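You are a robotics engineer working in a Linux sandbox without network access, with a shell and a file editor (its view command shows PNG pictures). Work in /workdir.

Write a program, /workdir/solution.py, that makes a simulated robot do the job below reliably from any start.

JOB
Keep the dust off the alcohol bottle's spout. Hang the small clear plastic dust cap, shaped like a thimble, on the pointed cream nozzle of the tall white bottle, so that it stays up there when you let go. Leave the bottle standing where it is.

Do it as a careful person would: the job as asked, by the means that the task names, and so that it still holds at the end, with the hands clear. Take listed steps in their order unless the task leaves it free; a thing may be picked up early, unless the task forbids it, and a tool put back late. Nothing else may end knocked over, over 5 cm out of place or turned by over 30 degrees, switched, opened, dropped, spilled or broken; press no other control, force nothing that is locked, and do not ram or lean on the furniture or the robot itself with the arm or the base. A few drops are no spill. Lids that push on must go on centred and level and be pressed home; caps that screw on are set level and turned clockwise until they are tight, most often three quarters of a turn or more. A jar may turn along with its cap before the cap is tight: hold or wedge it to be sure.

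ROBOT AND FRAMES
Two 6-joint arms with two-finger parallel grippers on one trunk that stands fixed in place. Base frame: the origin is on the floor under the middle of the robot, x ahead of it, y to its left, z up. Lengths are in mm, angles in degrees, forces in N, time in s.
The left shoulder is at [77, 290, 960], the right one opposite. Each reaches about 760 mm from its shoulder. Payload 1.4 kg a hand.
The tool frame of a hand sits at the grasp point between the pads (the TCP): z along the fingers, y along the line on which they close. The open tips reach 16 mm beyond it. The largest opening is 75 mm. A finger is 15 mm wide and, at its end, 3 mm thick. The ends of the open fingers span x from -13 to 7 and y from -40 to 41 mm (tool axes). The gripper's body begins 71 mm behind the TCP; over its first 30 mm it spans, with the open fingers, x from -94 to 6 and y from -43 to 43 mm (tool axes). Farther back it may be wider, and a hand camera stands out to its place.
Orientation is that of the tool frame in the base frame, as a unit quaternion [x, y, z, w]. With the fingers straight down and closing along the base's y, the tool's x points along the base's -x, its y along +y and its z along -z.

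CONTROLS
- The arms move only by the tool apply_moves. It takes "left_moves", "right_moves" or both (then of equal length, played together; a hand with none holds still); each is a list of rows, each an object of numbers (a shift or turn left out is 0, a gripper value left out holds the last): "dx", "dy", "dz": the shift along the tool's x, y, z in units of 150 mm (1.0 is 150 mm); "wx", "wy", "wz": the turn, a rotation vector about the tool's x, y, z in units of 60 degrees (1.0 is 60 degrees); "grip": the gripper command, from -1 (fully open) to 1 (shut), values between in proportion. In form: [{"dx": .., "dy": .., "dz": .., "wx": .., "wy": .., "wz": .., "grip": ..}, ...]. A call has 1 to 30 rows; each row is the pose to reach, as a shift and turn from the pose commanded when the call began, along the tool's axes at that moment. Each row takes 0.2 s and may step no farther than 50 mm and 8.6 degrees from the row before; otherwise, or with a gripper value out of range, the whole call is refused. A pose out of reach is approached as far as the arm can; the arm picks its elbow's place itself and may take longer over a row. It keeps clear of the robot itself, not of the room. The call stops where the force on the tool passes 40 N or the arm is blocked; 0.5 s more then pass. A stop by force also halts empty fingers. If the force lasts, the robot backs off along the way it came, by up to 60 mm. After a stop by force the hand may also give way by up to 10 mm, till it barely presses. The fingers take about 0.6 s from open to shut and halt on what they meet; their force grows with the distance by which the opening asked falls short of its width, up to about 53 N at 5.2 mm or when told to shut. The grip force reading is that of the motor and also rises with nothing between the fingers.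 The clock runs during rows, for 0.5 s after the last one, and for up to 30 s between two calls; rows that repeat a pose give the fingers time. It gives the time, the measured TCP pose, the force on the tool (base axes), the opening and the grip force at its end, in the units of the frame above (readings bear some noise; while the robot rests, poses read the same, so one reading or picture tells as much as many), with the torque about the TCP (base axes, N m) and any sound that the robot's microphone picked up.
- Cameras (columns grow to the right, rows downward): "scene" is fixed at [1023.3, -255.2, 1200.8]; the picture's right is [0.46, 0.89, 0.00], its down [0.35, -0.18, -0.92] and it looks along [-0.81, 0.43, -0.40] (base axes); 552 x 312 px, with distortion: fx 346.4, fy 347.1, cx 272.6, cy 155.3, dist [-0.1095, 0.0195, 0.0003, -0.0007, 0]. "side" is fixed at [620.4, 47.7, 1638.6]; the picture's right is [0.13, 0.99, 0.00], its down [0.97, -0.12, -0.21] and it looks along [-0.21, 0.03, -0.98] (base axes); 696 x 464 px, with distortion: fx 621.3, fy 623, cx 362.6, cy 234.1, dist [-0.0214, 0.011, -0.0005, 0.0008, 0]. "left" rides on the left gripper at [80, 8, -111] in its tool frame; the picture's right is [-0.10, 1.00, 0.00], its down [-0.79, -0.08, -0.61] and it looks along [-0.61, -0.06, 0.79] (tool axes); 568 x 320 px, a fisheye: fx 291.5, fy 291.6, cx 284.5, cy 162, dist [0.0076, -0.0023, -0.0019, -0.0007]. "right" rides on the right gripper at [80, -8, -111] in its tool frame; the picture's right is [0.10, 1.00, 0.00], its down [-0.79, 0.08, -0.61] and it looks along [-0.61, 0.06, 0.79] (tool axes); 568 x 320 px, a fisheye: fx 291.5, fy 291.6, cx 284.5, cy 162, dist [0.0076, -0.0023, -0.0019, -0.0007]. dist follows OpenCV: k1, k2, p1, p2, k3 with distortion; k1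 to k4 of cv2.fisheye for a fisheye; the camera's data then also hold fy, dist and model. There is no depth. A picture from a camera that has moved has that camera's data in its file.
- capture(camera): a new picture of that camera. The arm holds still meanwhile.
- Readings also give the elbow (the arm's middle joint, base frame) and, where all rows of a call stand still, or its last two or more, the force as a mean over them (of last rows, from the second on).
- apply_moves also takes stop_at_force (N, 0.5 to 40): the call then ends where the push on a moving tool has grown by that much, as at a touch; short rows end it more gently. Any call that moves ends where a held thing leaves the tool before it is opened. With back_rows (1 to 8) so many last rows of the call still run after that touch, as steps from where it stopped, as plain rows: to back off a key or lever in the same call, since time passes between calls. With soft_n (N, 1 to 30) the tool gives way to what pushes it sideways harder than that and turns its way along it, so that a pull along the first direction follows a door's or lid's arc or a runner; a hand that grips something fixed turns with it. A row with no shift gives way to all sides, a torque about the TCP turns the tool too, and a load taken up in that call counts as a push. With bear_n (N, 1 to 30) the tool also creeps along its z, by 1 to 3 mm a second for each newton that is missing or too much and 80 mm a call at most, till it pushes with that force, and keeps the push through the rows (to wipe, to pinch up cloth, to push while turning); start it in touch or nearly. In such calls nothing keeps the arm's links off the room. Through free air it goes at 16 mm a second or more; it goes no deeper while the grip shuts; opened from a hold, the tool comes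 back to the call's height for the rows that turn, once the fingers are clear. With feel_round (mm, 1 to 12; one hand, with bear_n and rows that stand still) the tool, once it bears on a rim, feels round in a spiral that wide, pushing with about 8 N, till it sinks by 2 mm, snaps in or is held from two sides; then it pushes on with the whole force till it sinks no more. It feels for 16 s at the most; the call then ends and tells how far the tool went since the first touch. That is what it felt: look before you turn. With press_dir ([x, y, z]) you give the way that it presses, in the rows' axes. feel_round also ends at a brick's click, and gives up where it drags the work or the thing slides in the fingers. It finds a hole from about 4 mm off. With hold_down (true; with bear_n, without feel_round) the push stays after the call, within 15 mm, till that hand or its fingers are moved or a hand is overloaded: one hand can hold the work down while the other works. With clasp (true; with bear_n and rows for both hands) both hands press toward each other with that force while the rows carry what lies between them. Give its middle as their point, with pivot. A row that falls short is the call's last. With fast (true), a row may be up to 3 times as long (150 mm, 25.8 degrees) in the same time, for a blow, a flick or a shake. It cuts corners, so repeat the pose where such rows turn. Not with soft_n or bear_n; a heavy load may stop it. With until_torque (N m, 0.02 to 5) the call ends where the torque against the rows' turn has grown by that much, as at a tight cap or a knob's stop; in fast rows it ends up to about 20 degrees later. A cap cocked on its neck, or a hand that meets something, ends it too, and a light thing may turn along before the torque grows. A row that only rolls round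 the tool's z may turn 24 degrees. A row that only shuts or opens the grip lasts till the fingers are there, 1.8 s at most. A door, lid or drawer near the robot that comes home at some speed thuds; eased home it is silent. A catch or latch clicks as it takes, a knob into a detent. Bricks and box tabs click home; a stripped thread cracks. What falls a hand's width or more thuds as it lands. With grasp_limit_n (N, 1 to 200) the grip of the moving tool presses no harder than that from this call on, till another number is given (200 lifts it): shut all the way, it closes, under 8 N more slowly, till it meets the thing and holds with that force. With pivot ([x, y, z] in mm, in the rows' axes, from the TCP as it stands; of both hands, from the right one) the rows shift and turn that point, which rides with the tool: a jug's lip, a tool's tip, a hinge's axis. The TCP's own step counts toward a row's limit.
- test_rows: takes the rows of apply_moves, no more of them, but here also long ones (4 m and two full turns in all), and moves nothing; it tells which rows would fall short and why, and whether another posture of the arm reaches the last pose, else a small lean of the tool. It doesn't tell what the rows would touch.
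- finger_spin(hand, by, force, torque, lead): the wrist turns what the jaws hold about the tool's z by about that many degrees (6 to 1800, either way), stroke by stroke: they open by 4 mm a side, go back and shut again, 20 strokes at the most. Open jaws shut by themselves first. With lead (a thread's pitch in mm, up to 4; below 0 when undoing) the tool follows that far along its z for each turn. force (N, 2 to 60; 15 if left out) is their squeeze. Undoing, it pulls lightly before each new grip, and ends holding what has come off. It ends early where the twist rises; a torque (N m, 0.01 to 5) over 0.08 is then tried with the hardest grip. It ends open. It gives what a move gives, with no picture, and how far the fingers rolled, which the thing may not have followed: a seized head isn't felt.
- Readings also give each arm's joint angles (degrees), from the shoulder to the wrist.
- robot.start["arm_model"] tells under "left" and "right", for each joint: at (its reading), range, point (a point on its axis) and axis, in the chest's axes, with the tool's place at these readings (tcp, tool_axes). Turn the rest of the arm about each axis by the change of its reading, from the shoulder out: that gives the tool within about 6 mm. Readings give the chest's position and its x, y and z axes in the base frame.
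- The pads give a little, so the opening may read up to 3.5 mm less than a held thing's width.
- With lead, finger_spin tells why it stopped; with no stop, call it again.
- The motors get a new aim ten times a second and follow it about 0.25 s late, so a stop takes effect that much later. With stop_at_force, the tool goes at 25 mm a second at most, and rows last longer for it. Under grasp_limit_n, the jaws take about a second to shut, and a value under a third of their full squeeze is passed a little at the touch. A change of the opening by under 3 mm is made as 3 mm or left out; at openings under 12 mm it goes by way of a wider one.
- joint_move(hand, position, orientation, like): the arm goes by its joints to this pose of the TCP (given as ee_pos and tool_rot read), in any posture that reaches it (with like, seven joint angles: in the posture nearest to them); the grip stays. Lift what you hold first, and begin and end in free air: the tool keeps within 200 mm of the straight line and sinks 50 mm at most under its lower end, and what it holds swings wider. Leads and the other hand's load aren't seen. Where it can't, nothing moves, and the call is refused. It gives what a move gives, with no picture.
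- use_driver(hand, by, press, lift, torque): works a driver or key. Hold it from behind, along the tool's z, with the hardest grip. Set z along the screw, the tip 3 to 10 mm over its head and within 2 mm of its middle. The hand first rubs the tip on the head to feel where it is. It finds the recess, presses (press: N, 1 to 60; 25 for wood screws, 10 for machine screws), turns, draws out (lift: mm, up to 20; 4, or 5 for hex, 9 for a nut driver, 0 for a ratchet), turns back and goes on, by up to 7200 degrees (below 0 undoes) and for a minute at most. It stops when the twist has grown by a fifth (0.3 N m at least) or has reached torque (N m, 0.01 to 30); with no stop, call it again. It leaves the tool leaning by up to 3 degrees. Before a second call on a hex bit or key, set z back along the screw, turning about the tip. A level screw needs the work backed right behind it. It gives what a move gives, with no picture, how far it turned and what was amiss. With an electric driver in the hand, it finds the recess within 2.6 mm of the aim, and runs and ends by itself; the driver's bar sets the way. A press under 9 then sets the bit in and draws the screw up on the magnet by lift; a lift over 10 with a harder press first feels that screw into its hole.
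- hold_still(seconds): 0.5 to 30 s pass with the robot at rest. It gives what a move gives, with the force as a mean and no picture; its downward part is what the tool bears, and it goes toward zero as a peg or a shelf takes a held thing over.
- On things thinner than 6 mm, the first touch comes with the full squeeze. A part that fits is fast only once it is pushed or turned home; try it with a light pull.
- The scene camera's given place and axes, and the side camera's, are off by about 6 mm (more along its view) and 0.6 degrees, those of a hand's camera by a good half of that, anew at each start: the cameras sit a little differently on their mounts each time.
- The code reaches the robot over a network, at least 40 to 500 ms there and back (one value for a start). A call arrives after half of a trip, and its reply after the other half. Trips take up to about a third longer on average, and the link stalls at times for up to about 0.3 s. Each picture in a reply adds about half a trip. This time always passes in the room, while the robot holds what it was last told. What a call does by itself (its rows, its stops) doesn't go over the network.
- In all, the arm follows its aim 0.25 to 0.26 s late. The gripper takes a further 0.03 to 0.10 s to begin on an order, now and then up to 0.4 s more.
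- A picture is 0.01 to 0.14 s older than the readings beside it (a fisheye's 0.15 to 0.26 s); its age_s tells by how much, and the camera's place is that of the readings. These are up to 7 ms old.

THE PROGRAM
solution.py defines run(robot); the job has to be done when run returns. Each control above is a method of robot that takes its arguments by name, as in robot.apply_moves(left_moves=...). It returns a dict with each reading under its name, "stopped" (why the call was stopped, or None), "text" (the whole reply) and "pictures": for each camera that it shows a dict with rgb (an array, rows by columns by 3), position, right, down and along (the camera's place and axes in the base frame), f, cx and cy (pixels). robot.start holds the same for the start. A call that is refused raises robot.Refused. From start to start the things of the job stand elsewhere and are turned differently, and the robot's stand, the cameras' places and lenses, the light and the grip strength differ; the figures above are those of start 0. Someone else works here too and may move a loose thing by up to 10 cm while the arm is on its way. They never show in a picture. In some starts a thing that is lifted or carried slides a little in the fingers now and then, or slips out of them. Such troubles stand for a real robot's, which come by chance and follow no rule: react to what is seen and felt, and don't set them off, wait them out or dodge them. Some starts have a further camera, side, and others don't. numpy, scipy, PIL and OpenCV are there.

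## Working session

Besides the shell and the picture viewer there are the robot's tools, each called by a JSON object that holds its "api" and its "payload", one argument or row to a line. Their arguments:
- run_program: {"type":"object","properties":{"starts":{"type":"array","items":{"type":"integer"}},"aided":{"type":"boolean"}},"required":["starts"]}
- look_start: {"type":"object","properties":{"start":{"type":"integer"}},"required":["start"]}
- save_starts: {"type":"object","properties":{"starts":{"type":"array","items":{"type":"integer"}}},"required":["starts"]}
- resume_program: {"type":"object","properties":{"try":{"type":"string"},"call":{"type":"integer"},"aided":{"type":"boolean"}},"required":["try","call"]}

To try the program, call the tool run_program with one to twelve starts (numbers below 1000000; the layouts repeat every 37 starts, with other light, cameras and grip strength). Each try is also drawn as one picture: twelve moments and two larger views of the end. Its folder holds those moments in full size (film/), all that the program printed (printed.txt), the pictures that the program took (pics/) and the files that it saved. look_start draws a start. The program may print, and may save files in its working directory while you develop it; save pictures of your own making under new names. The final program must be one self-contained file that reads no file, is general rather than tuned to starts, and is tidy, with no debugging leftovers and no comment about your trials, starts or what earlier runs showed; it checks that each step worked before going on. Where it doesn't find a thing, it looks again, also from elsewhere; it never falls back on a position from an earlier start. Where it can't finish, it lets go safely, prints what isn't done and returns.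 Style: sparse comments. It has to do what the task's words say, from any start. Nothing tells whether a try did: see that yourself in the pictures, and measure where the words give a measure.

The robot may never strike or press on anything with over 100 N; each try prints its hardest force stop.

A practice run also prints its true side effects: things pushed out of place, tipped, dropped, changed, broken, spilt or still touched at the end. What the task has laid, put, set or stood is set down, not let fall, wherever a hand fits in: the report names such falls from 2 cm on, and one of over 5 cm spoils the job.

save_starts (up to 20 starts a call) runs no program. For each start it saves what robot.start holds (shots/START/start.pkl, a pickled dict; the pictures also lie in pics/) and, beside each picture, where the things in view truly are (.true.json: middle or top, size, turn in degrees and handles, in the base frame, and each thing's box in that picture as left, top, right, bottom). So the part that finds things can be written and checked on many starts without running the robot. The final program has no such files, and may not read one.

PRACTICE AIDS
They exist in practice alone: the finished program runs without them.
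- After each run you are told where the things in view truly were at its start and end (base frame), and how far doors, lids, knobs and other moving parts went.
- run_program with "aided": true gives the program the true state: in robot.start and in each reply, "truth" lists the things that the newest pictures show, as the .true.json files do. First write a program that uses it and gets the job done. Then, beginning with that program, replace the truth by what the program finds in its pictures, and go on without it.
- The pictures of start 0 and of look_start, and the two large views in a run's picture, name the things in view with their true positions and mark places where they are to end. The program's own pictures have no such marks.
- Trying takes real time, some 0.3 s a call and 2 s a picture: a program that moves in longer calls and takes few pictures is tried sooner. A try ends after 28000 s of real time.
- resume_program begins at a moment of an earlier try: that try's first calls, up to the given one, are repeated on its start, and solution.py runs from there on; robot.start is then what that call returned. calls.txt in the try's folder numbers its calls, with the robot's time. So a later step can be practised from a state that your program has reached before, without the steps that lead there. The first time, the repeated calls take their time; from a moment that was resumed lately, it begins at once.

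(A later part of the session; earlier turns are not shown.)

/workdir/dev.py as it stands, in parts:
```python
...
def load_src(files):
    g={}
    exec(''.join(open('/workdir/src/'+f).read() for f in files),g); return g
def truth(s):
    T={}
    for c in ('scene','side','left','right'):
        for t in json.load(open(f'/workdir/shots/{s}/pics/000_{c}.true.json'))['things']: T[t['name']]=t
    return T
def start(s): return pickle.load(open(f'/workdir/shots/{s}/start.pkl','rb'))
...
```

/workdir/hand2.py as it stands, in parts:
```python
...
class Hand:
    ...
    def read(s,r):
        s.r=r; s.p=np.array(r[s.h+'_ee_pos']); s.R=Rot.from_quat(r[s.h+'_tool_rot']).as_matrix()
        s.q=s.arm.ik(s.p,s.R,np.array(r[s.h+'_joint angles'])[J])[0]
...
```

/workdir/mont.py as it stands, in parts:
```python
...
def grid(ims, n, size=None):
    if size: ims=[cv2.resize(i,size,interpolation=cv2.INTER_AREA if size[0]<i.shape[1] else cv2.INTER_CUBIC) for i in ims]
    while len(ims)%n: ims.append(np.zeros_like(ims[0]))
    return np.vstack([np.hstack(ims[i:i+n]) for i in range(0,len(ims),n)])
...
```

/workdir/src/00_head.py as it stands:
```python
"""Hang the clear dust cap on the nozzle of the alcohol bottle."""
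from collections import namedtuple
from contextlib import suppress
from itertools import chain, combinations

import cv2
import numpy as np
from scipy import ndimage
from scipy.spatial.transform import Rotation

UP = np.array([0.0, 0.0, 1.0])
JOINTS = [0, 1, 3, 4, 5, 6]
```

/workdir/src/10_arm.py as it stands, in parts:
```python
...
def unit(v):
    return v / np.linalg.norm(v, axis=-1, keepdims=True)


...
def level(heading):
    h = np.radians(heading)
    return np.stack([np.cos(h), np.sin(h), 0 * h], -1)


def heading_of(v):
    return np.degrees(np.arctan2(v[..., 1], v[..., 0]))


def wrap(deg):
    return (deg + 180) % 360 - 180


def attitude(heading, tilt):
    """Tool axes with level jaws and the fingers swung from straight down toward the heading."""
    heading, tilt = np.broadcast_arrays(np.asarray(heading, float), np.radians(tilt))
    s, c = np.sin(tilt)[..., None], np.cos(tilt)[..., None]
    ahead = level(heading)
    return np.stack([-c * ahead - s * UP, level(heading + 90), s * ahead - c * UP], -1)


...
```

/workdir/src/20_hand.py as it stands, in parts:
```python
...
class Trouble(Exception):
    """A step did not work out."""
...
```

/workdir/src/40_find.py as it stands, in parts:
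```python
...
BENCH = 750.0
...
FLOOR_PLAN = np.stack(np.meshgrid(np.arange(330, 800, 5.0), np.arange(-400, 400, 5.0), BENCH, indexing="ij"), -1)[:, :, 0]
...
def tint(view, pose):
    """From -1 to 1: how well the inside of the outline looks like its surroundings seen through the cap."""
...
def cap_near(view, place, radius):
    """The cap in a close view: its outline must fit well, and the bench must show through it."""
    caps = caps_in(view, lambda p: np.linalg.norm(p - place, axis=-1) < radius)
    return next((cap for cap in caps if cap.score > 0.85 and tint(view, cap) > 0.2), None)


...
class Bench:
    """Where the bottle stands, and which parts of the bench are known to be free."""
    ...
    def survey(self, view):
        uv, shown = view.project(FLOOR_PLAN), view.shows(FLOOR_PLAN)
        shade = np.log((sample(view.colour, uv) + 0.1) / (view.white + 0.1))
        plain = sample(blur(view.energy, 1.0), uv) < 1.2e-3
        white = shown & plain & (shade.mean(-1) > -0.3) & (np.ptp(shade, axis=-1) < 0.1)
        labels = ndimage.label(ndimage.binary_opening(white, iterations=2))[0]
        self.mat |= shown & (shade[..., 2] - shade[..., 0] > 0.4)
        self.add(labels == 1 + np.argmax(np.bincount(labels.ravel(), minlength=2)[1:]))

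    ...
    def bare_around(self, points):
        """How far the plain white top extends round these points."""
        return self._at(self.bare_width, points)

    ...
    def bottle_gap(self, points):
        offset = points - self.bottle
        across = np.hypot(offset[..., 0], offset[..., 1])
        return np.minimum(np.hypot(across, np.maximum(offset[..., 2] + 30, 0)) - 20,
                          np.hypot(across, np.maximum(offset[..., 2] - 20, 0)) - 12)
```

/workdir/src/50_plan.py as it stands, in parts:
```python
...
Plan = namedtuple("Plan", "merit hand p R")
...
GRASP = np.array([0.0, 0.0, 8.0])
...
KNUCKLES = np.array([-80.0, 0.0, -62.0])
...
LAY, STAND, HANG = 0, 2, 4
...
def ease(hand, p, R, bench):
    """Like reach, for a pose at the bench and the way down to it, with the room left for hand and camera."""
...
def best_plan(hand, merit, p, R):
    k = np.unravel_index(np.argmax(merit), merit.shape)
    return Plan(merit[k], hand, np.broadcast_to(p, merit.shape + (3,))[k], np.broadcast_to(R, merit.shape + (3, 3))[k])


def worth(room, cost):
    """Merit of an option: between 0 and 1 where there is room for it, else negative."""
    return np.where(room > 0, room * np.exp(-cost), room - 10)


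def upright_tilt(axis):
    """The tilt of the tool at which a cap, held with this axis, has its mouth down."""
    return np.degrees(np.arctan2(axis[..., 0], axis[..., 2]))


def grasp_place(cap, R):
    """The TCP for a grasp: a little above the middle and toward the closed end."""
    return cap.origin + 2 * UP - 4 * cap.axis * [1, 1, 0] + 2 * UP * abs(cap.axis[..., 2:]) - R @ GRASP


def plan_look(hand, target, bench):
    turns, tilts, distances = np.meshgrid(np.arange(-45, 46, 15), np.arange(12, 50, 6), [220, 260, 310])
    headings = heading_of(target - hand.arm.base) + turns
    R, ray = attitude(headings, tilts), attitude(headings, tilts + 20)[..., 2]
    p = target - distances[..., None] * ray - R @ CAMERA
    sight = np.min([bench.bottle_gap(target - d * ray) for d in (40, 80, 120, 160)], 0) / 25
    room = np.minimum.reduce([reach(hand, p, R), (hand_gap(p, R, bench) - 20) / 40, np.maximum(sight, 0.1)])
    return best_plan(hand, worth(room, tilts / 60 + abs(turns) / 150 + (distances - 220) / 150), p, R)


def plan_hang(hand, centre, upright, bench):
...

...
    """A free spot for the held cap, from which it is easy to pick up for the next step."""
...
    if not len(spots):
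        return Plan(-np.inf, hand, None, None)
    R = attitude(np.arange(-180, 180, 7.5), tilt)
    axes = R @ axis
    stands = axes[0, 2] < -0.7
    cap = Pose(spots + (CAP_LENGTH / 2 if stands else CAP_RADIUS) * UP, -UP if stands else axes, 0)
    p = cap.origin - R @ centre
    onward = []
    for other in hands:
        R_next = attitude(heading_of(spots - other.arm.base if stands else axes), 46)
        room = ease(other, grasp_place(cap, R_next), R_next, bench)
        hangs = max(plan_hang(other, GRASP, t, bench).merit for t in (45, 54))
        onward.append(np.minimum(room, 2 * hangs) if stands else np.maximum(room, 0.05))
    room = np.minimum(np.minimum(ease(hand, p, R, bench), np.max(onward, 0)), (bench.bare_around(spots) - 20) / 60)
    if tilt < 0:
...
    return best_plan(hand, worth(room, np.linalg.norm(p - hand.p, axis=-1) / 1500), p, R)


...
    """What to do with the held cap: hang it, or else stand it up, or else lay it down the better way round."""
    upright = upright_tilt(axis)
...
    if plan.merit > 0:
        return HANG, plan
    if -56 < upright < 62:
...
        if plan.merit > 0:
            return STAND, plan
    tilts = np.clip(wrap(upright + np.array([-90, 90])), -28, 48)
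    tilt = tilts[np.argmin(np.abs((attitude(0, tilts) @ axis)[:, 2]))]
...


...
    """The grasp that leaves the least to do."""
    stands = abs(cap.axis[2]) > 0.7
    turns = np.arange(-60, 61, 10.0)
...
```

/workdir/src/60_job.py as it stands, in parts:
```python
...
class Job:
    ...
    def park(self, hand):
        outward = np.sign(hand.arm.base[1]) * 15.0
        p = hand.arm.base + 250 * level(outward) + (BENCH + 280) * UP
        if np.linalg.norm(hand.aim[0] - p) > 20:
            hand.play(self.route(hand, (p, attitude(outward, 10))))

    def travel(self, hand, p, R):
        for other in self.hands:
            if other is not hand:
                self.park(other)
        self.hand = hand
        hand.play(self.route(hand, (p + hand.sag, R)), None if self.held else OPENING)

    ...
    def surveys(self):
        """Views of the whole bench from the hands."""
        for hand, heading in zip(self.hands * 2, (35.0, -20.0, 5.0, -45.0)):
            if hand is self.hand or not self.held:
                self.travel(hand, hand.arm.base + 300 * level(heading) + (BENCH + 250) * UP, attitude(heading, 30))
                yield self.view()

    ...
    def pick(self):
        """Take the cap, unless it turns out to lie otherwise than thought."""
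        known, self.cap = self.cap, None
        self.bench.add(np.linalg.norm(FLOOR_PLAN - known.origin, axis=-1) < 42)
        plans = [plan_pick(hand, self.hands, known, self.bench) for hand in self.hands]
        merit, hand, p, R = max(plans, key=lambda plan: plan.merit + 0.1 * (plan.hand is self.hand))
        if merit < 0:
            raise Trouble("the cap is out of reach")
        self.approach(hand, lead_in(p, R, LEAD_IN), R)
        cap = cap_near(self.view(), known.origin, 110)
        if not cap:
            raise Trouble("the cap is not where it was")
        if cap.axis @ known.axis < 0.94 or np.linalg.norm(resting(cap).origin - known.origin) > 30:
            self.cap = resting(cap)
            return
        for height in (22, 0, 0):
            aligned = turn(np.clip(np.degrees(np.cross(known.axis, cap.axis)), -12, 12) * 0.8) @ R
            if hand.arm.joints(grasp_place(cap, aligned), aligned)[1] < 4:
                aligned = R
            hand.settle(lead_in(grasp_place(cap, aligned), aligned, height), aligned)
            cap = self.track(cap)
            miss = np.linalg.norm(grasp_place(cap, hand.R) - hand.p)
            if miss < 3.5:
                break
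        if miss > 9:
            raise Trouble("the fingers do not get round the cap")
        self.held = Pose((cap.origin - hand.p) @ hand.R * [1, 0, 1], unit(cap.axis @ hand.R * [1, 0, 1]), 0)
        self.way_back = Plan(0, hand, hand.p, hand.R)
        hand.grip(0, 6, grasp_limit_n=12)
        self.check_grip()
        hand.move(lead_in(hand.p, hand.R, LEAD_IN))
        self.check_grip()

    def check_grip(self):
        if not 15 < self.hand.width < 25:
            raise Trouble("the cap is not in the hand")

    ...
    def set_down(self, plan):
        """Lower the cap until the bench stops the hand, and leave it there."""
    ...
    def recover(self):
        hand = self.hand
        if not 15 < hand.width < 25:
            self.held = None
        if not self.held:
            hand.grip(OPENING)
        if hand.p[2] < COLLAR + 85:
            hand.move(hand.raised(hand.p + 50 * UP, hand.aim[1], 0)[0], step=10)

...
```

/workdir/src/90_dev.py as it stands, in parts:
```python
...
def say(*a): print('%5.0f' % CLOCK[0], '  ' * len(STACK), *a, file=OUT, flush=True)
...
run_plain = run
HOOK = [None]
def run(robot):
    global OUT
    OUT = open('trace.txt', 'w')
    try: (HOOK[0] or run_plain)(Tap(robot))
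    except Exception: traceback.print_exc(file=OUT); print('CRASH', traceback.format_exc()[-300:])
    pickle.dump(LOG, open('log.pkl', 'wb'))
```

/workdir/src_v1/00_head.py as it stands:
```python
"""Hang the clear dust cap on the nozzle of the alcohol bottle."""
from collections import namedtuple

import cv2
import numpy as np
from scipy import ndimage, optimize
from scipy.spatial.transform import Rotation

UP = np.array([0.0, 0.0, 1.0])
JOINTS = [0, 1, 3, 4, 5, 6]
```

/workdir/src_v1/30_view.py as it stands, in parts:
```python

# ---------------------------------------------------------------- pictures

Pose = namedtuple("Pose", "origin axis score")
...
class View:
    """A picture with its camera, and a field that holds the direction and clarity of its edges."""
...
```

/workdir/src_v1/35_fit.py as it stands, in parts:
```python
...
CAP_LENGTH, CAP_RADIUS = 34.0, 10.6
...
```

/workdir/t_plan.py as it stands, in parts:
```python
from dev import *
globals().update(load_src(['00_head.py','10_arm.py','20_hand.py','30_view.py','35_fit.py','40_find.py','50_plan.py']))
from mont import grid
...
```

View /workdir/view/a.png

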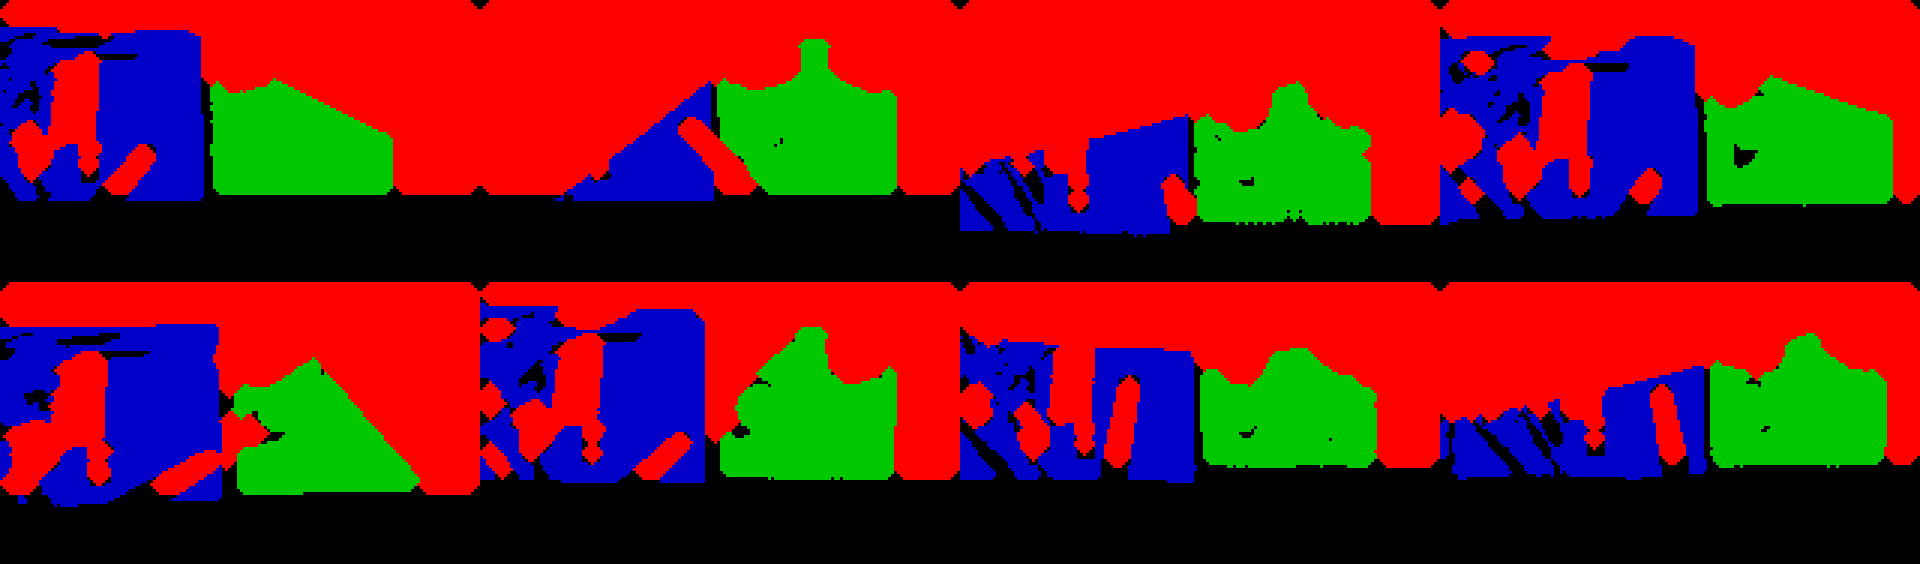

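```bash
cd /workdir; export OMP_NUM_THREADS=1; python - <<'E'
s=open('src/50_plan.py').read()
a=s.index("def grasp_place(")
b=s.index("def plan_look(")
s=s[:a]+'''def grasp_place(cap, R):
    """The TCP for a grasp: a little above the cap's middle and, along the pads, toward its closed end."""
    lengthwise = np.sum(cap.axis * R[..., 1], -1, keepdims=True) * R[..., 1]
    return cap.origin + (2 + 2 * abs(cap.axis[..., 2:])) * UP - 4 * (cap.axis - lengthwise) * [1, 1, 0] - R @ GRASP


'''+s[b:]
a=s.index("def plan_set_down(")
s=s[:a]+'''def plan_set_down(hand, hands, centre, axis, tilt, bench):
    """A free spot for the held cap, from which it is easy to pick up for the next step."""
    spots = FLOOR_PLAN[::3, ::3][bench.bare_width[::3, ::3] > 25][:, None]
    if not len(spots):
        return Plan(-np.inf, hand, None, None)
    R = attitude(np.arange(-180, 180, 7.5), tilt)
    axes = R @ axis
    stands = axes[0, 2] < -0.7
    cap = Pose(spots + (CAP_LENGTH / 2 if stands else CAP_RADIUS) * UP, -UP if stands else axes, 0)
    p = cap.origin - R @ centre
    room = np.minimum(ease(hand, p, R, bench), (bench.bare_around(spots) - 20) / 60)
    if tilt < 0:
        room = np.minimum(room, (bench.bare_around(p + R @ KNUCKLES) - 10) / 50)
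    onward = -np.inf
    for other in hands:
        R_next = attitude(heading_of(spots - other.arm.base if stands else axes), 46)
        if stands:
            then = max(plan_hang(other, GRASP, t, bench).merit for t in (45, 54))
        else:
            then = plan_set_down(other, hands, GRASP, level(0.0) @ attitude(0, 46), -38, bench).merit
        onward = np.maximum(onward, np.minimum(ease(other, grasp_place(cap, R_next), R_next, bench), 2 * then))
    cost = np.linalg.norm(p - hand.p, axis=-1) / 1500
    if stands:
        return best_plan(hand, worth(np.minimum(room, onward), cost), p, R)
    # A cap that cannot be stood up next is at least turned toward the good way: its mouth away from the robot.
    return best_plan(hand, worth(room, cost - np.log(np.maximum(onward, 0.05 * np.exp(2 * axes[:, 0] - 2)))), p, R)


def plan_put(hand, hands, centre, axis, bench):
    """What to do with the held cap: hang it, or else stand it up, or else lay it down a better way round."""
    if abs(axis[1]) > 0.7:
        return LAY, plan_set_down(hand, hands, centre, axis, 42, bench)
    upright = np.degrees(np.arctan2(axis[0], axis[2]))
    plan = plan_hang(hand, centre, upright, bench)
    if plan.merit > 0:
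        return HANG, plan
    if -56 < upright < 62:
        plan = plan_set_down(hand, hands, centre, axis, np.clip(upright, -38, 52), bench)
        if plan.merit > 0:
            return STAND, plan
    tilts = np.clip(wrap(upright + np.array([-90, 90])), -28, 48)
    tilt = tilts[np.argmin(np.abs((attitude(0, tilts) @ axis)[:, 2]))]
    return LAY, plan_set_down(hand, hands, centre, axis, tilt, bench)


def plan_pick(hand, hands, cap, bench):
    """The grasp that leaves the least to do: by the cap's sides, or by its ends if it lies crosswise."""
    if abs(cap.axis[2]) > 0.7:
        turns = np.arange(-60, 61, 10.0)
        options = [(heading_of(cap.origin - hand.arm.base) + turns, tilt, abs(turns) / 100) for tilt in (45, 49, 53, 38)]
    else:
        options = [(np.array([heading_of(cap.axis) + way]), tilt, way % 180 / 200)
                   for way in (0, 180, 90, 270) for tilt in (46, 42, 38, 25, 10)]
    plans = []
    for headings, tilt, cost in options:
        R = attitude(headings, tilt)
        p = grasp_place(cap, R)
        plan = best_plan(hand, worth(ease(hand, p, R, bench), cost + abs(tilt - 45) / 40), p, R)
        if plan.merit > 0:
            step, put = plan_put(hand, hands, (cap.origin - plan.p) @ plan.R, cap.axis @ plan.R, bench)
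            plan = plan._replace(merit=step + np.sqrt(plan.merit * put.merit) if put.merit > 0 else -1)
            if plan.merit > STAND + 0.5:
                return plan
        plans.append(plan)
    return max(plans, key=lambda plan: plan.merit)
'''
a=s.index("def upright_tilt("); b=s.index("def grasp_place(")
s=s[:a]+s[b:]
s=s.replace("            if plan.merit > STAND + 0.5:\n                return plan\n","")
open('src/50_plan.py','w').write(s)
E
time python t_plan.py start scene; time python t_plan.py moved scene
```

```text
14 cap [587. -20.] 0 bot [568. 162.] | r -10.23 (0, 46) FAIL
{'SH': 36, 'X': 1}
1 cap [628.  11.] -165 bot [579.  52.] | r -10.50 (15, 46) FAIL
14 cap [612.  31.] 23 bot [568. 162.] | r -10.50 (23, 46) FAIL
14 cap [610. -80.] -4 bot [568. 162.] | r -10.23 (-4, 25) FAIL
20 cap [620.  14.] -157 bot [553.  40.] | r -10.49 (23, 38) FAIL
{'SH': 50, 'LSH': 57, 'X': 4}
real	0m11.464s
user	0m10.157s
sys	0m1.295s

real	1m31.929s
user	1m25.147s
sys	0m6.767s
```

```bash
cd /workdir; export OMP_NUM_THREADS=1; cat > t_map.py <<'E'
from dev import *
globals().update(load_src(['00_head.py','10_arm.py','20_hand.py','30_view.py','35_fit.py','40_find.py','50_plan.py']))
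from mont import grid
ims=[]
for s in range(37):
    st=start(s); B=Bench(); B.survey(View(st['pictures']['scene'])); T=truth(s)
    im=cv2.resize(np.uint8(np.dstack([B.mat*200,B.bare*200,(B.open_width==0)*255])),None,fx=1.5,fy=1.5,interpolation=0)
    c=(np.array(T['clear dust cap']['centre'])-FLOOR_PLAN[0,0])/5*1.5; cv2.circle(im,(int(c[1]),int(c[0])),3,(255,255,255),-1)
    im=im[::-1,::-1].copy(); cv2.putText(im,str(s),(4,16),0,0.55,(255,255,255),1); ims.append(im)
ims.append(cv2.resize(start(14)['pictures']['scene']['rgb'][:,:,::-1],ims[0].shape[1::-1]))
cv2.imwrite('view/a.png',grid(ims,8))
E
python t_map.py
```

```text
(no output)
```

View /workdir/view/a.png

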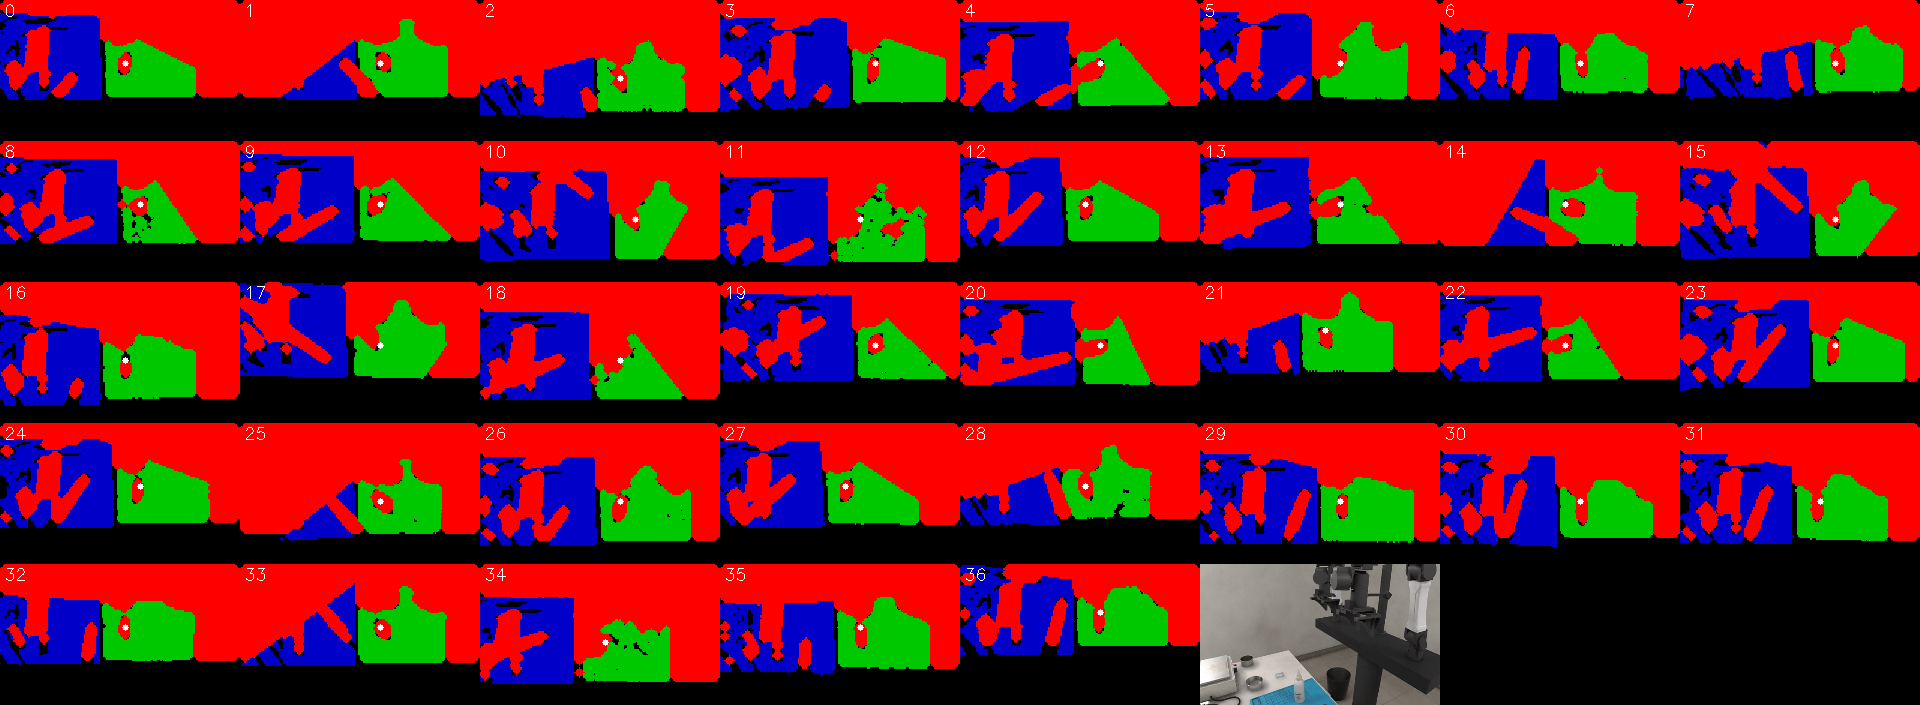

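```bash
cd /workdir; export OMP_NUM_THREADS=1; python - <<'E'
s=open('src/40_find.py').read()
s=s.replace("""        self.mat |= shown & (shade[..., 2] - shade[..., 0] > 0.4)
""","""        rays = (view.origin - FLOOR_PLAN) / (view.origin[2] - BENCH)
        behind_bottle = np.min([self.bottle_gap(FLOOR_PLAN + h * rays) for h in range(0, 140, 8)], 0) < 12
        self.mat |= shown & (shade[..., 2] - shade[..., 0] > 0.4) | behind_bottle
""")
open('src/40_find.py','w').write(s)
s=open('src/60_job.py').read()
s=s.replace("""        if merit < 0:
            raise Trouble("the cap is out of reach")""","""        if merit < 0:
            for view in self.surveys():
                self.bench.survey(view)
            raise Trouble("the cap is out of reach")""")
s=s.replace("""        self.held = Pose((cap.origin - hand.p) @ hand.R * [1, 0, 1], unit(cap.axis @ hand.R * [1, 0, 1]), 0)
""","""        axis = cap.axis @ hand.R
        axis = unit(axis * ([0, 1, 0] if abs(axis[1]) > 0.7 else [1, 0, 1]))
        self.held = Pose((cap.origin - hand.p) @ hand.R * [1, 0, 1], axis, 0)
""")
s=s.replace("""    def check_grip(self):
        if not 15 < self.hand.width < 25:
""","""    def holds(self):
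        width = CAP_LENGTH if self.held and abs(self.held.axis[1]) > 0.7 else 2 * CAP_RADIUS
        return abs(self.hand.width + 1 - width) < 5

    def check_grip(self):
        if not self.holds():
""").replace("        if not 15 < hand.width < 25:\n","        if not self.holds():\n")
open('src/60_job.py','w').write(s)
E
python t_plan.py start scene
cat > src/91_mat.py <<'E'


# ---- experiment: leave the cap on the mat, turned at random, then do the job
def mat_trial(robot):
    job = Job(robot); rng = np.random.default_rng(int(robot.start['left_ee_pos'][0] * 10))
    while not job.held: job.step()
    B, hand = job.bench, job.hand
    from scipy.ndimage import distance_transform_edt as edt
    B2 = Bench(); B2.bottle = B.bottle; B2.survey(job.view('side'))
    cells = FLOOR_PLAN[(5 * edt(ndimage.binary_closing(B2.mat)) > 30) & (B.bottle_gap(FLOOR_PLAN) > 45) & (FLOOR_PLAN[..., 1] < B.bottle[1] + 40)]
    for _ in range(3000):
        spot = cells[rng.integers(len(cells))]; stand = rng.random() < 0.01
        R = attitude(rng.uniform(-100, 120), -38 if stand else 46)
        p = spot + (20 if stand else 13.6) * UP - R @ job.held.origin
        if ease(hand, p, R, B) > 0.15: break
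    say('MAT', spot, heading_of(R[:, 1]) - 90, stand)
    job.set_down(Plan(1, hand, p, R))
    for h in job.hands: job.park(h)
    robot.start.update({k: v for k, v in robot.last.items() if k.startswith(('left_', 'right_'))})
    say('RESTART'); run_plain(robot)
HOOK[0] = mat_trial
E
./build.sh src/90_dev.py src/91_mat.py; cat build.sh; python -c "import solution"
```

```text
{'SH': 37}
1066 solution.py
#!/bin/sh
cd /workdir && cat src/[0-6]*.py $* > solution.py && python -c "import ast;ast.parse(open('solution.py').read())" && wc -l solution.py
```

{"api": "run_program", "payload": {
  "starts": [300,301,302,303],
  "aided": true
}}

```text
start 300: the program ran to its end; ended at 18 s after 11 calls; force stops 0; side effects: none; picture: runs/014_start300/film.png
truly, at the start (base frame, mm): clear dust cap middle [587.0, -70.0, 761.0], turned -90.0 degrees; alcohol bottle cap middle [523.0, 31.0, 868.0], turned 96.0 degrees; alcohol bottle middle [523.0, 31.0, 806.0], turned 96.0 degrees; stencil case middle [512.0, 200.0, 754.0], turned -90.0 degrees; grey screwdriver middle [529.0, 293.0, 761.0], turned 125.0 degrees; plastic pry pick middle [545.0, 200.0, 753.0], turned -90.0 degrees; flux syringe cap middle [529.0, 260.0, 762.0], turned 118.0 degrees; earpiece speaker middle [554.0, 248.0, 754.0], turned -89.0 degrees; flux syringe middle [562.0, 278.0, 762.0], turned 118.0 degrees; toothbrush middle [525.0, 367.0, 758.0], turned 129.0 degrees; phone battery middle [617.0, 220.0, 760.0], turned -91.0 degrees
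truly, at the end (base frame, mm): clear dust cap middle [587.0, -70.0, 761.0], turned -90.0 degrees; alcohol bottle cap middle [523.0, 31.0, 868.0], turned 96.0 degrees; alcohol bottle middle [523.0, 31.0, 806.0], turned 96.0 degrees; steel dipping dish middle [705.0, -60.0, 764.0], turned -90.0 degrees; scrap shield middle [693.0, -253.0, 755.0], turned -120.0 degrees; scrap tin middle [705.0, -260.0, 768.0], turned -90.0 degrees; plate temperature dial middle [770.0, -184.0, 779.0], turned to 0.0 degrees (shut 0.0, open 270.0); scrap shield middle [717.0, -253.0, 755.0], turned 120.0 degrees; scrap shield middle [705.0, -274.0, 755.0], turned 0.0 degrees; plastic pry pick middle [545.0, 200.0, 753.0], turned -90.0 degrees; stencil case middle [512.0, 200.0, 754.0], turned -90.0 degrees; preheating plate switch middle [767.0, -240.0, 775.0], turned to -0.0 degrees (shut 0.0, open 44.0); marker pen middle [703.0, 172.0, 757.0], turned -1.0 degrees; preheating plate cord middle [831.0, 6.0, 766.0]; phone battery middle [617.0, 220.0, 760.0], turned -91.0 degrees; opened phone middle [629.0, 218.0, 757.0], turned -91.0 degrees
truly, parts that move: ring light thumbscrew turns from 0 (shut) to 360 (open) degrees: -0 at the start, -0 to -0 on the way, -0 at the end; zoom knob turns from 0 (shut) to 270 (open) degrees: 0 at the start, 0 to 0 on the way, 0 at the end; plate temperature dial turns from 0 (shut) to 270 (open) degrees: 0 at the start, 0 to 0 on the way, 0 at the end; preheating plate switch turns from 0 (shut) to 44 (open) degrees: -0 at the start, -0 to -0 on the way, -0 at the end
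CRASH ~~^^
  File "solution.py", line 939, in step
    self.pick()
    ~~~~~~~~~^^
  File "solution.py", line 1002, in g
    try: r = f(*a, **k)
             ~^^^^^^^^^
  File "solution.py", line 791, in pick
    raise Trouble("the cap is not where it was")
<run_path>.Trouble: the cap is not where it was

start 301: the program ran to its end; ended at 19 s after 10 calls; force stops 0; side effects: none; picture: runs/014_start301/film.png
truly, at the start (base frame, mm): clear dust cap middle [587.0, -70.0, 761.0], turned -90.0 degrees; alcohol bottle cap middle [526.0, 53.0, 868.0], turned 64.0 degrees; alcohol bottle middle [526.0, 53.0, 806.0], turned 64.0 degrees; stencil case middle [512.0, 200.0, 754.0], turned -90.0 degrees; grey screwdriver middle [528.0, 293.0, 761.0], turned 125.0 degrees; plastic pry pick middle [545.0, 200.0, 753.0], turned -90.0 degrees; flux syringe cap middle [529.0, 260.0, 762.0], turned 118.0 degrees; earpiece speaker middle [554.0, 248.0, 754.0], turned -89.0 degrees; flux syringe middle [562.0, 278.0, 762.0], turned 118.0 degrees
truly, at the end (base frame, mm): clear dust cap middle [587.0, -70.0, 761.0], turned -90.0 degrees; alcohol bottle cap middle [526.0, 53.0, 868.0], turned 64.0 degrees; alcohol bottle middle [526.0, 53.0, 806.0], turned 64.0 degrees; steel dipping dish middle [705.0, -60.0, 764.0], turned -90.0 degrees; scrap shield middle [693.0, -253.0, 755.0], turned -120.0 degrees; scrap tin middle [705.0, -260.0, 768.0], turned -90.0 degrees; plate temperature dial middle [770.0, -184.0, 779.0], turned to 0.0 degrees (shut 0.0, open 270.0); scrap shield middle [717.0, -253.0, 755.0], turned 120.0 degrees; scrap shield middle [705.0, -274.0, 755.0], turned 0.0 degrees; plastic pry pick middle [545.0, 200.0, 753.0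], turned -90.0 degrees; stencil case middle [512.0, 200.0, 754.0], turned -90.0 degrees; preheating plate switch middle [767.0, -240.0, 775.0], turned to -0.0 degrees (shut 0.0, open 44.0); marker pen middle [703.0, 172.0, 757.0], turned -1.0 degrees; phone battery middle [617.0, 220.0, 760.0], turned -91.0 degrees; preheating plate cord middle [831.0, 6.0, 766.0]; opened phone middle [629.0, 218.0, 757.0], turned -91.0 degrees
truly, parts that move: ring light thumbscrew turns from 0 (shut) to 360 (open) degrees: -0 at the start, -0 to -0 on the way, -0 at the end; zoom knob turns from 0 (shut) to 270 (open) degrees: 0 at the start, 0 to 0 on the way, 0 at the end; plate temperature dial turns from 0 (shut) to 270 (open) degrees: 0 at the start, 0 to 0 on the way, 0 at the end; preheating plate switch turns from 0 (shut) to 44 (open) degrees: -0 at the start, -0 to -0 on the way, -0 at the end
CRASH ~~^^
  File "solution.py", line 939, in step
    self.pick()
    ~~~~~~~~~^^
  File "solution.py", line 1002, in g
    try: r = f(*a, **k)
             ~^^^^^^^^^
  File "solution.py", line 791, in pick
    raise Trouble("the cap is not where it was")
<run_path>.Trouble: the cap is not where it was

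start 302: the program ran to its end; ended at 19 s after 10 calls; force stops 0; side effects: none; picture: runs/014_start302/film.png
truly, at the start (base frame, mm): clear dust cap middle [587.0, -70.0, 761.0], turned -90.0 degrees; alcohol bottle cap middle [622.0, 123.0, 868.0], turned 94.0 degrees; stencil case middle [512.0, 200.0, 754.0], turned -90.0 degrees; grey screwdriver middle [528.0, 293.0, 761.0], turned 125.0 degrees; plastic pry pick middle [545.0, 200.0, 753.0], turned -90.0 degrees; earpiece speaker middle [554.0, 248.0, 754.0], turned -89.0 degrees; flux syringe middle [562.0, 278.0, 762.0], turned 118.0 degrees; toothbrush middle [525.0, 367.0, 758.0], turned 129.0 degrees; alcohol bottle middle [622.0, 123.0, 806.0], turned 94.0 degrees; used wick piece middle [551.0, 336.0, 753.0], turned -90.0 degrees; phone battery middle [617.0, 220.0, 760.0], turned -91.0 degrees; opened phone middle [629.0, 218.0, 757.0], turned -91.0 degrees; steel spatula middle [608.0, 357.0, 755.0], turned 128.0 degrees; flex cable middle [633.0, 289.0, 755.0], turned -90.0 degrees; charging board middle [627.0, 314.0, 754.0], turned -90.0 degrees
truly, at the end (base frame, mm): clear dust cap middle [587.0, -70.0, 761.0], turned -90.0 degrees; alcohol bottle cap middle [622.0, 123.0, 868.0], turned 94.0 degrees; steel dipping dish middle [705.0, -60.0, 764.0], turned -90.0 degrees; alcohol bottle middle [622.0, 123.0, 806.0], turned 94.0 degrees; scrap tin middle [705.0, -260.0, 768.0], turned -90.0 degrees; plate temperature dial middle [770.0, -184.0, 779.0], turned to 0.0 degrees (shut 0.0, open 270.0); scrap shield middle [717.0, -253.0, 755.0], turned 120.0 degrees; scrap shield middle [705.0, -274.0, 755.0], turned 0.0 degrees; plastic pry pick middle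 [545.0, 200.0, 753.0], turned -90.0 degrees; stencil case middle [512.0, 200.0, 754.0], turned -90.0 degrees; preheating plate switch middle [767.0, -240.0, 775.0], turned to -0.0 degrees (shut 0.0, open 44.0); marker pen middle [703.0, 172.0, 757.0], turned -1.0 degrees; preheating plate cord middle [831.0, 6.0, 766.0]; phone battery middle [617.0, 220.0, 760.0], turned -91.0 degrees; opened phone middle [629.0, 218.0, 757.0], turned -91.0 degrees; earpiece speaker middle [554.0, 248.0, 754.0], turned -89.0 degrees
truly, parts that move: ring light thumbscrew turns from 0 (shut) to 360 (open) degrees: -0 at the start, -0 to -0 on the way, -0 at the end; zoom knob turns from 0 (shut) to 270 (open) degrees: 0 at the start, 0 to 0 on the way, 0 at the end; plate temperature dial turns from 0 (shut) to 270 (open) degrees: 0 at the start, 0 to 0 on the way, 0 at the end; preheating plate switch turns from 0 (shut) to 44 (open) degrees: -0 at the start, -0 to -0 on the way, -0 at the end
CRASH ~~^^
  File "solution.py", line 939, in step
    self.pick()
    ~~~~~~~~~^^
  File "solution.py", line 1002, in g
    try: r = f(*a, **k)
             ~^^^^^^^^^
  File "solution.py", line 791, in pick
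    raise Trouble("the cap is not where it was")
<run_path>.Trouble: the cap is not where it was

start 303: the program ran to its end; ended at 22 s after 10 calls; force stops 0; side effects: none; picture: runs/014_start303/film.png
truly, at the start (base frame, mm): clear dust cap middle [587.0, -120.0, 761.0], turned -90.0 degrees; alcohol bottle cap middle [598.0, 38.0, 868.0], turned 8.0 degrees; stencil case middle [512.0, 150.0, 754.0], turned -90.0 degrees; grey screwdriver middle [529.0, 243.0, 761.0], turned 125.0 degrees; flux syringe cap middle [529.0, 210.0, 762.0], turned 118.0 degrees; plastic pry pick middle [545.0, 150.0, 753.0], turned -90.0 degrees; alcohol bottle middle [598.0, 38.0, 806.0], turned 8.0 degrees; earpiece speaker middle [554.0, 198.0, 754.0], turned -89.0 degrees; flux syringe middle [562.0, 228.0, 762.0], turned 118.0 degrees; toothbrush middle [525.0, 317.0, 758.0], turned 129.0 degrees; used wick piece middle [551.0, 286.0, 753.0], turned -90.0 degrees
truly, at the end (base frame, mm): clear dust cap middle [587.0, -120.0, 761.0], turned -90.0 degrees; alcohol bottle cap middle [598.0, 38.0, 868.0], turned 8.0 degrees; alcohol bottle middle [598.0, 38.0, 806.0], turned 8.0 degrees; steel dipping dish middle [705.0, -110.0, 764.0], turned -90.0 degrees; scrap tin middle [705.0, -310.0, 768.0], turned -90.0 degrees; scrap shield middle [717.0, -303.0, 755.0], turned 120.0 degrees; plate temperature dial middle [770.0, -234.0, 779.0], turned to 0.0 degrees (shut 0.0, open 270.0); scrap shield middle [705.0, -324.0, 755.0], turned 0.0 degrees; plastic pry pick middle [545.0, 150.0, 753.0], turned -90.0 degrees; stencil case middle [512.0, 150.0, 754.0], turned -90.0 degrees; preheating plate switch middle [767.0, -290.0, 775.0],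 turned to -0.0 degrees (shut 0.0, open 44.0); marker pen middle [703.0, 122.0, 757.0], turned -1.0 degrees; preheating plate cord middle [831.0, -44.0, 766.0]; phone battery middle [617.0, 170.0, 760.0], turned -91.0 degrees; opened phone middle [629.0, 168.0, 757.0], turned -91.0 degrees; preheating plate middle [854.0, -210.0, 789.0], turned -90.0 degrees
truly, parts that move: ring light thumbscrew turns from 0 (shut) to 360 (open) degrees: -0 at the start, -0 to -0 on the way, -0 at the end; zoom knob turns from 0 (shut) to 270 (open) degrees: 0 at the start, 0 to 0 on the way, 0 at the end; microscope head slides from -20 (shut) to 20 (open) mm: -0 at the start, -0 to -0 on the way, -0 at the end; holder jaw slides from -3 (shut) to 8 (open) mm: -0.1 at the start, -0.1 to -0.1 on the way, -0.1 at the end; plate temperature dial turns from 0 (shut) to 270 (open) degrees: 0 at the start, 0 to 0 on the way, 0 at the end; preheating plate switch turns from 0 (shut) to 44 (open) degrees: -0 at the start, -0 to -0 on the way, -0 at the end
CRASH ~~^^
  File "solution.py", line 939, in step
    self.pick()
    ~~~~~~~~~^^
  File "solution.py", line 1002, in g
    try: r = f(*a, **k)
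             ~^^^^^^^^^
  File "solution.py", line 791, in pick
    raise Trouble("the cap is not where it was")
<run_path>.Trouble: the cap is not where it was
```

```bash
cd /workdir; export OMP_NUM_THREADS=1; python - <<'E'
s=open('src/40_find.py').read()
s=s.replace("if cap.score > 0.85 and tint(view, cap) > 0.2","if cap.score > 0.75")
open('src/40_find.py','w').write(s)
s=open('src/90_dev.py').read()
s=s.replace("print('CRASH', traceback.format_exc()[-300:])","print('CRASH', traceback.format_exc()[-100:])")
open('src/90_dev.py','w').write(s)
s=open('src/91_mat.py').read()
a=s.index("    robot.start.update")
s=s[:a]+'''    job.view('side'); job.view('scene')
    for h in job.hands:
        plan = plan_look(h, spot + 10 * UP, B)
        if plan.merit > 0: job.travel(h, plan.p, plan.R); job.view()
    for _ in range(4):
        try:
            job.cap = job.cap or known; known = job.cap
            job.step()
        except Trouble: job.recover()
        if job.held: break
    job.view()
HOOK[0] = mat_trial
'''
open('src/91_mat.py','w').write(s)
E
./build.sh src/90_dev.py src/91_mat.py; grep -h "caps_in" runs/014*/trace.txt | cut -c1-75 | awk 'NR%4==3||NR%4==0'
```

```text
1075 solution.py
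   13        caps_in = Pose([586.7 -71.9 761.6] [1.0, 0.0, 0.01] 1.11) Pose
   17      caps_in = Pose([588.6 -68.9 759.9] [1.0, 0.01, 0.0] 0.98) Pose([
   13        caps_in = Pose([585.1 -63.7 773.3] [1.0, -0.02, 0.08] 1.12) Po
   18      caps_in = Pose([582.  -58.4 771.9] [1.0, -0.01, 0.07] 0.99) Pose
   12        caps_in = Pose([585.4 -72.  766.1] [1.0, -0.07, 0.03] 1.10) Po
   18      caps_in = Pose([590.  -66.6 762.6] [1.0, -0.05, 0.06] 0.99) Pose
   15        caps_in = Pose([ 580.8 -124.9  769.2] [1.0, 0.04, 0.03] 1.09) 
   20      caps_in = Pose([ 577.9 -120.6  764. ] [1.0, 0.03, 0.02] 1.03) Po
```

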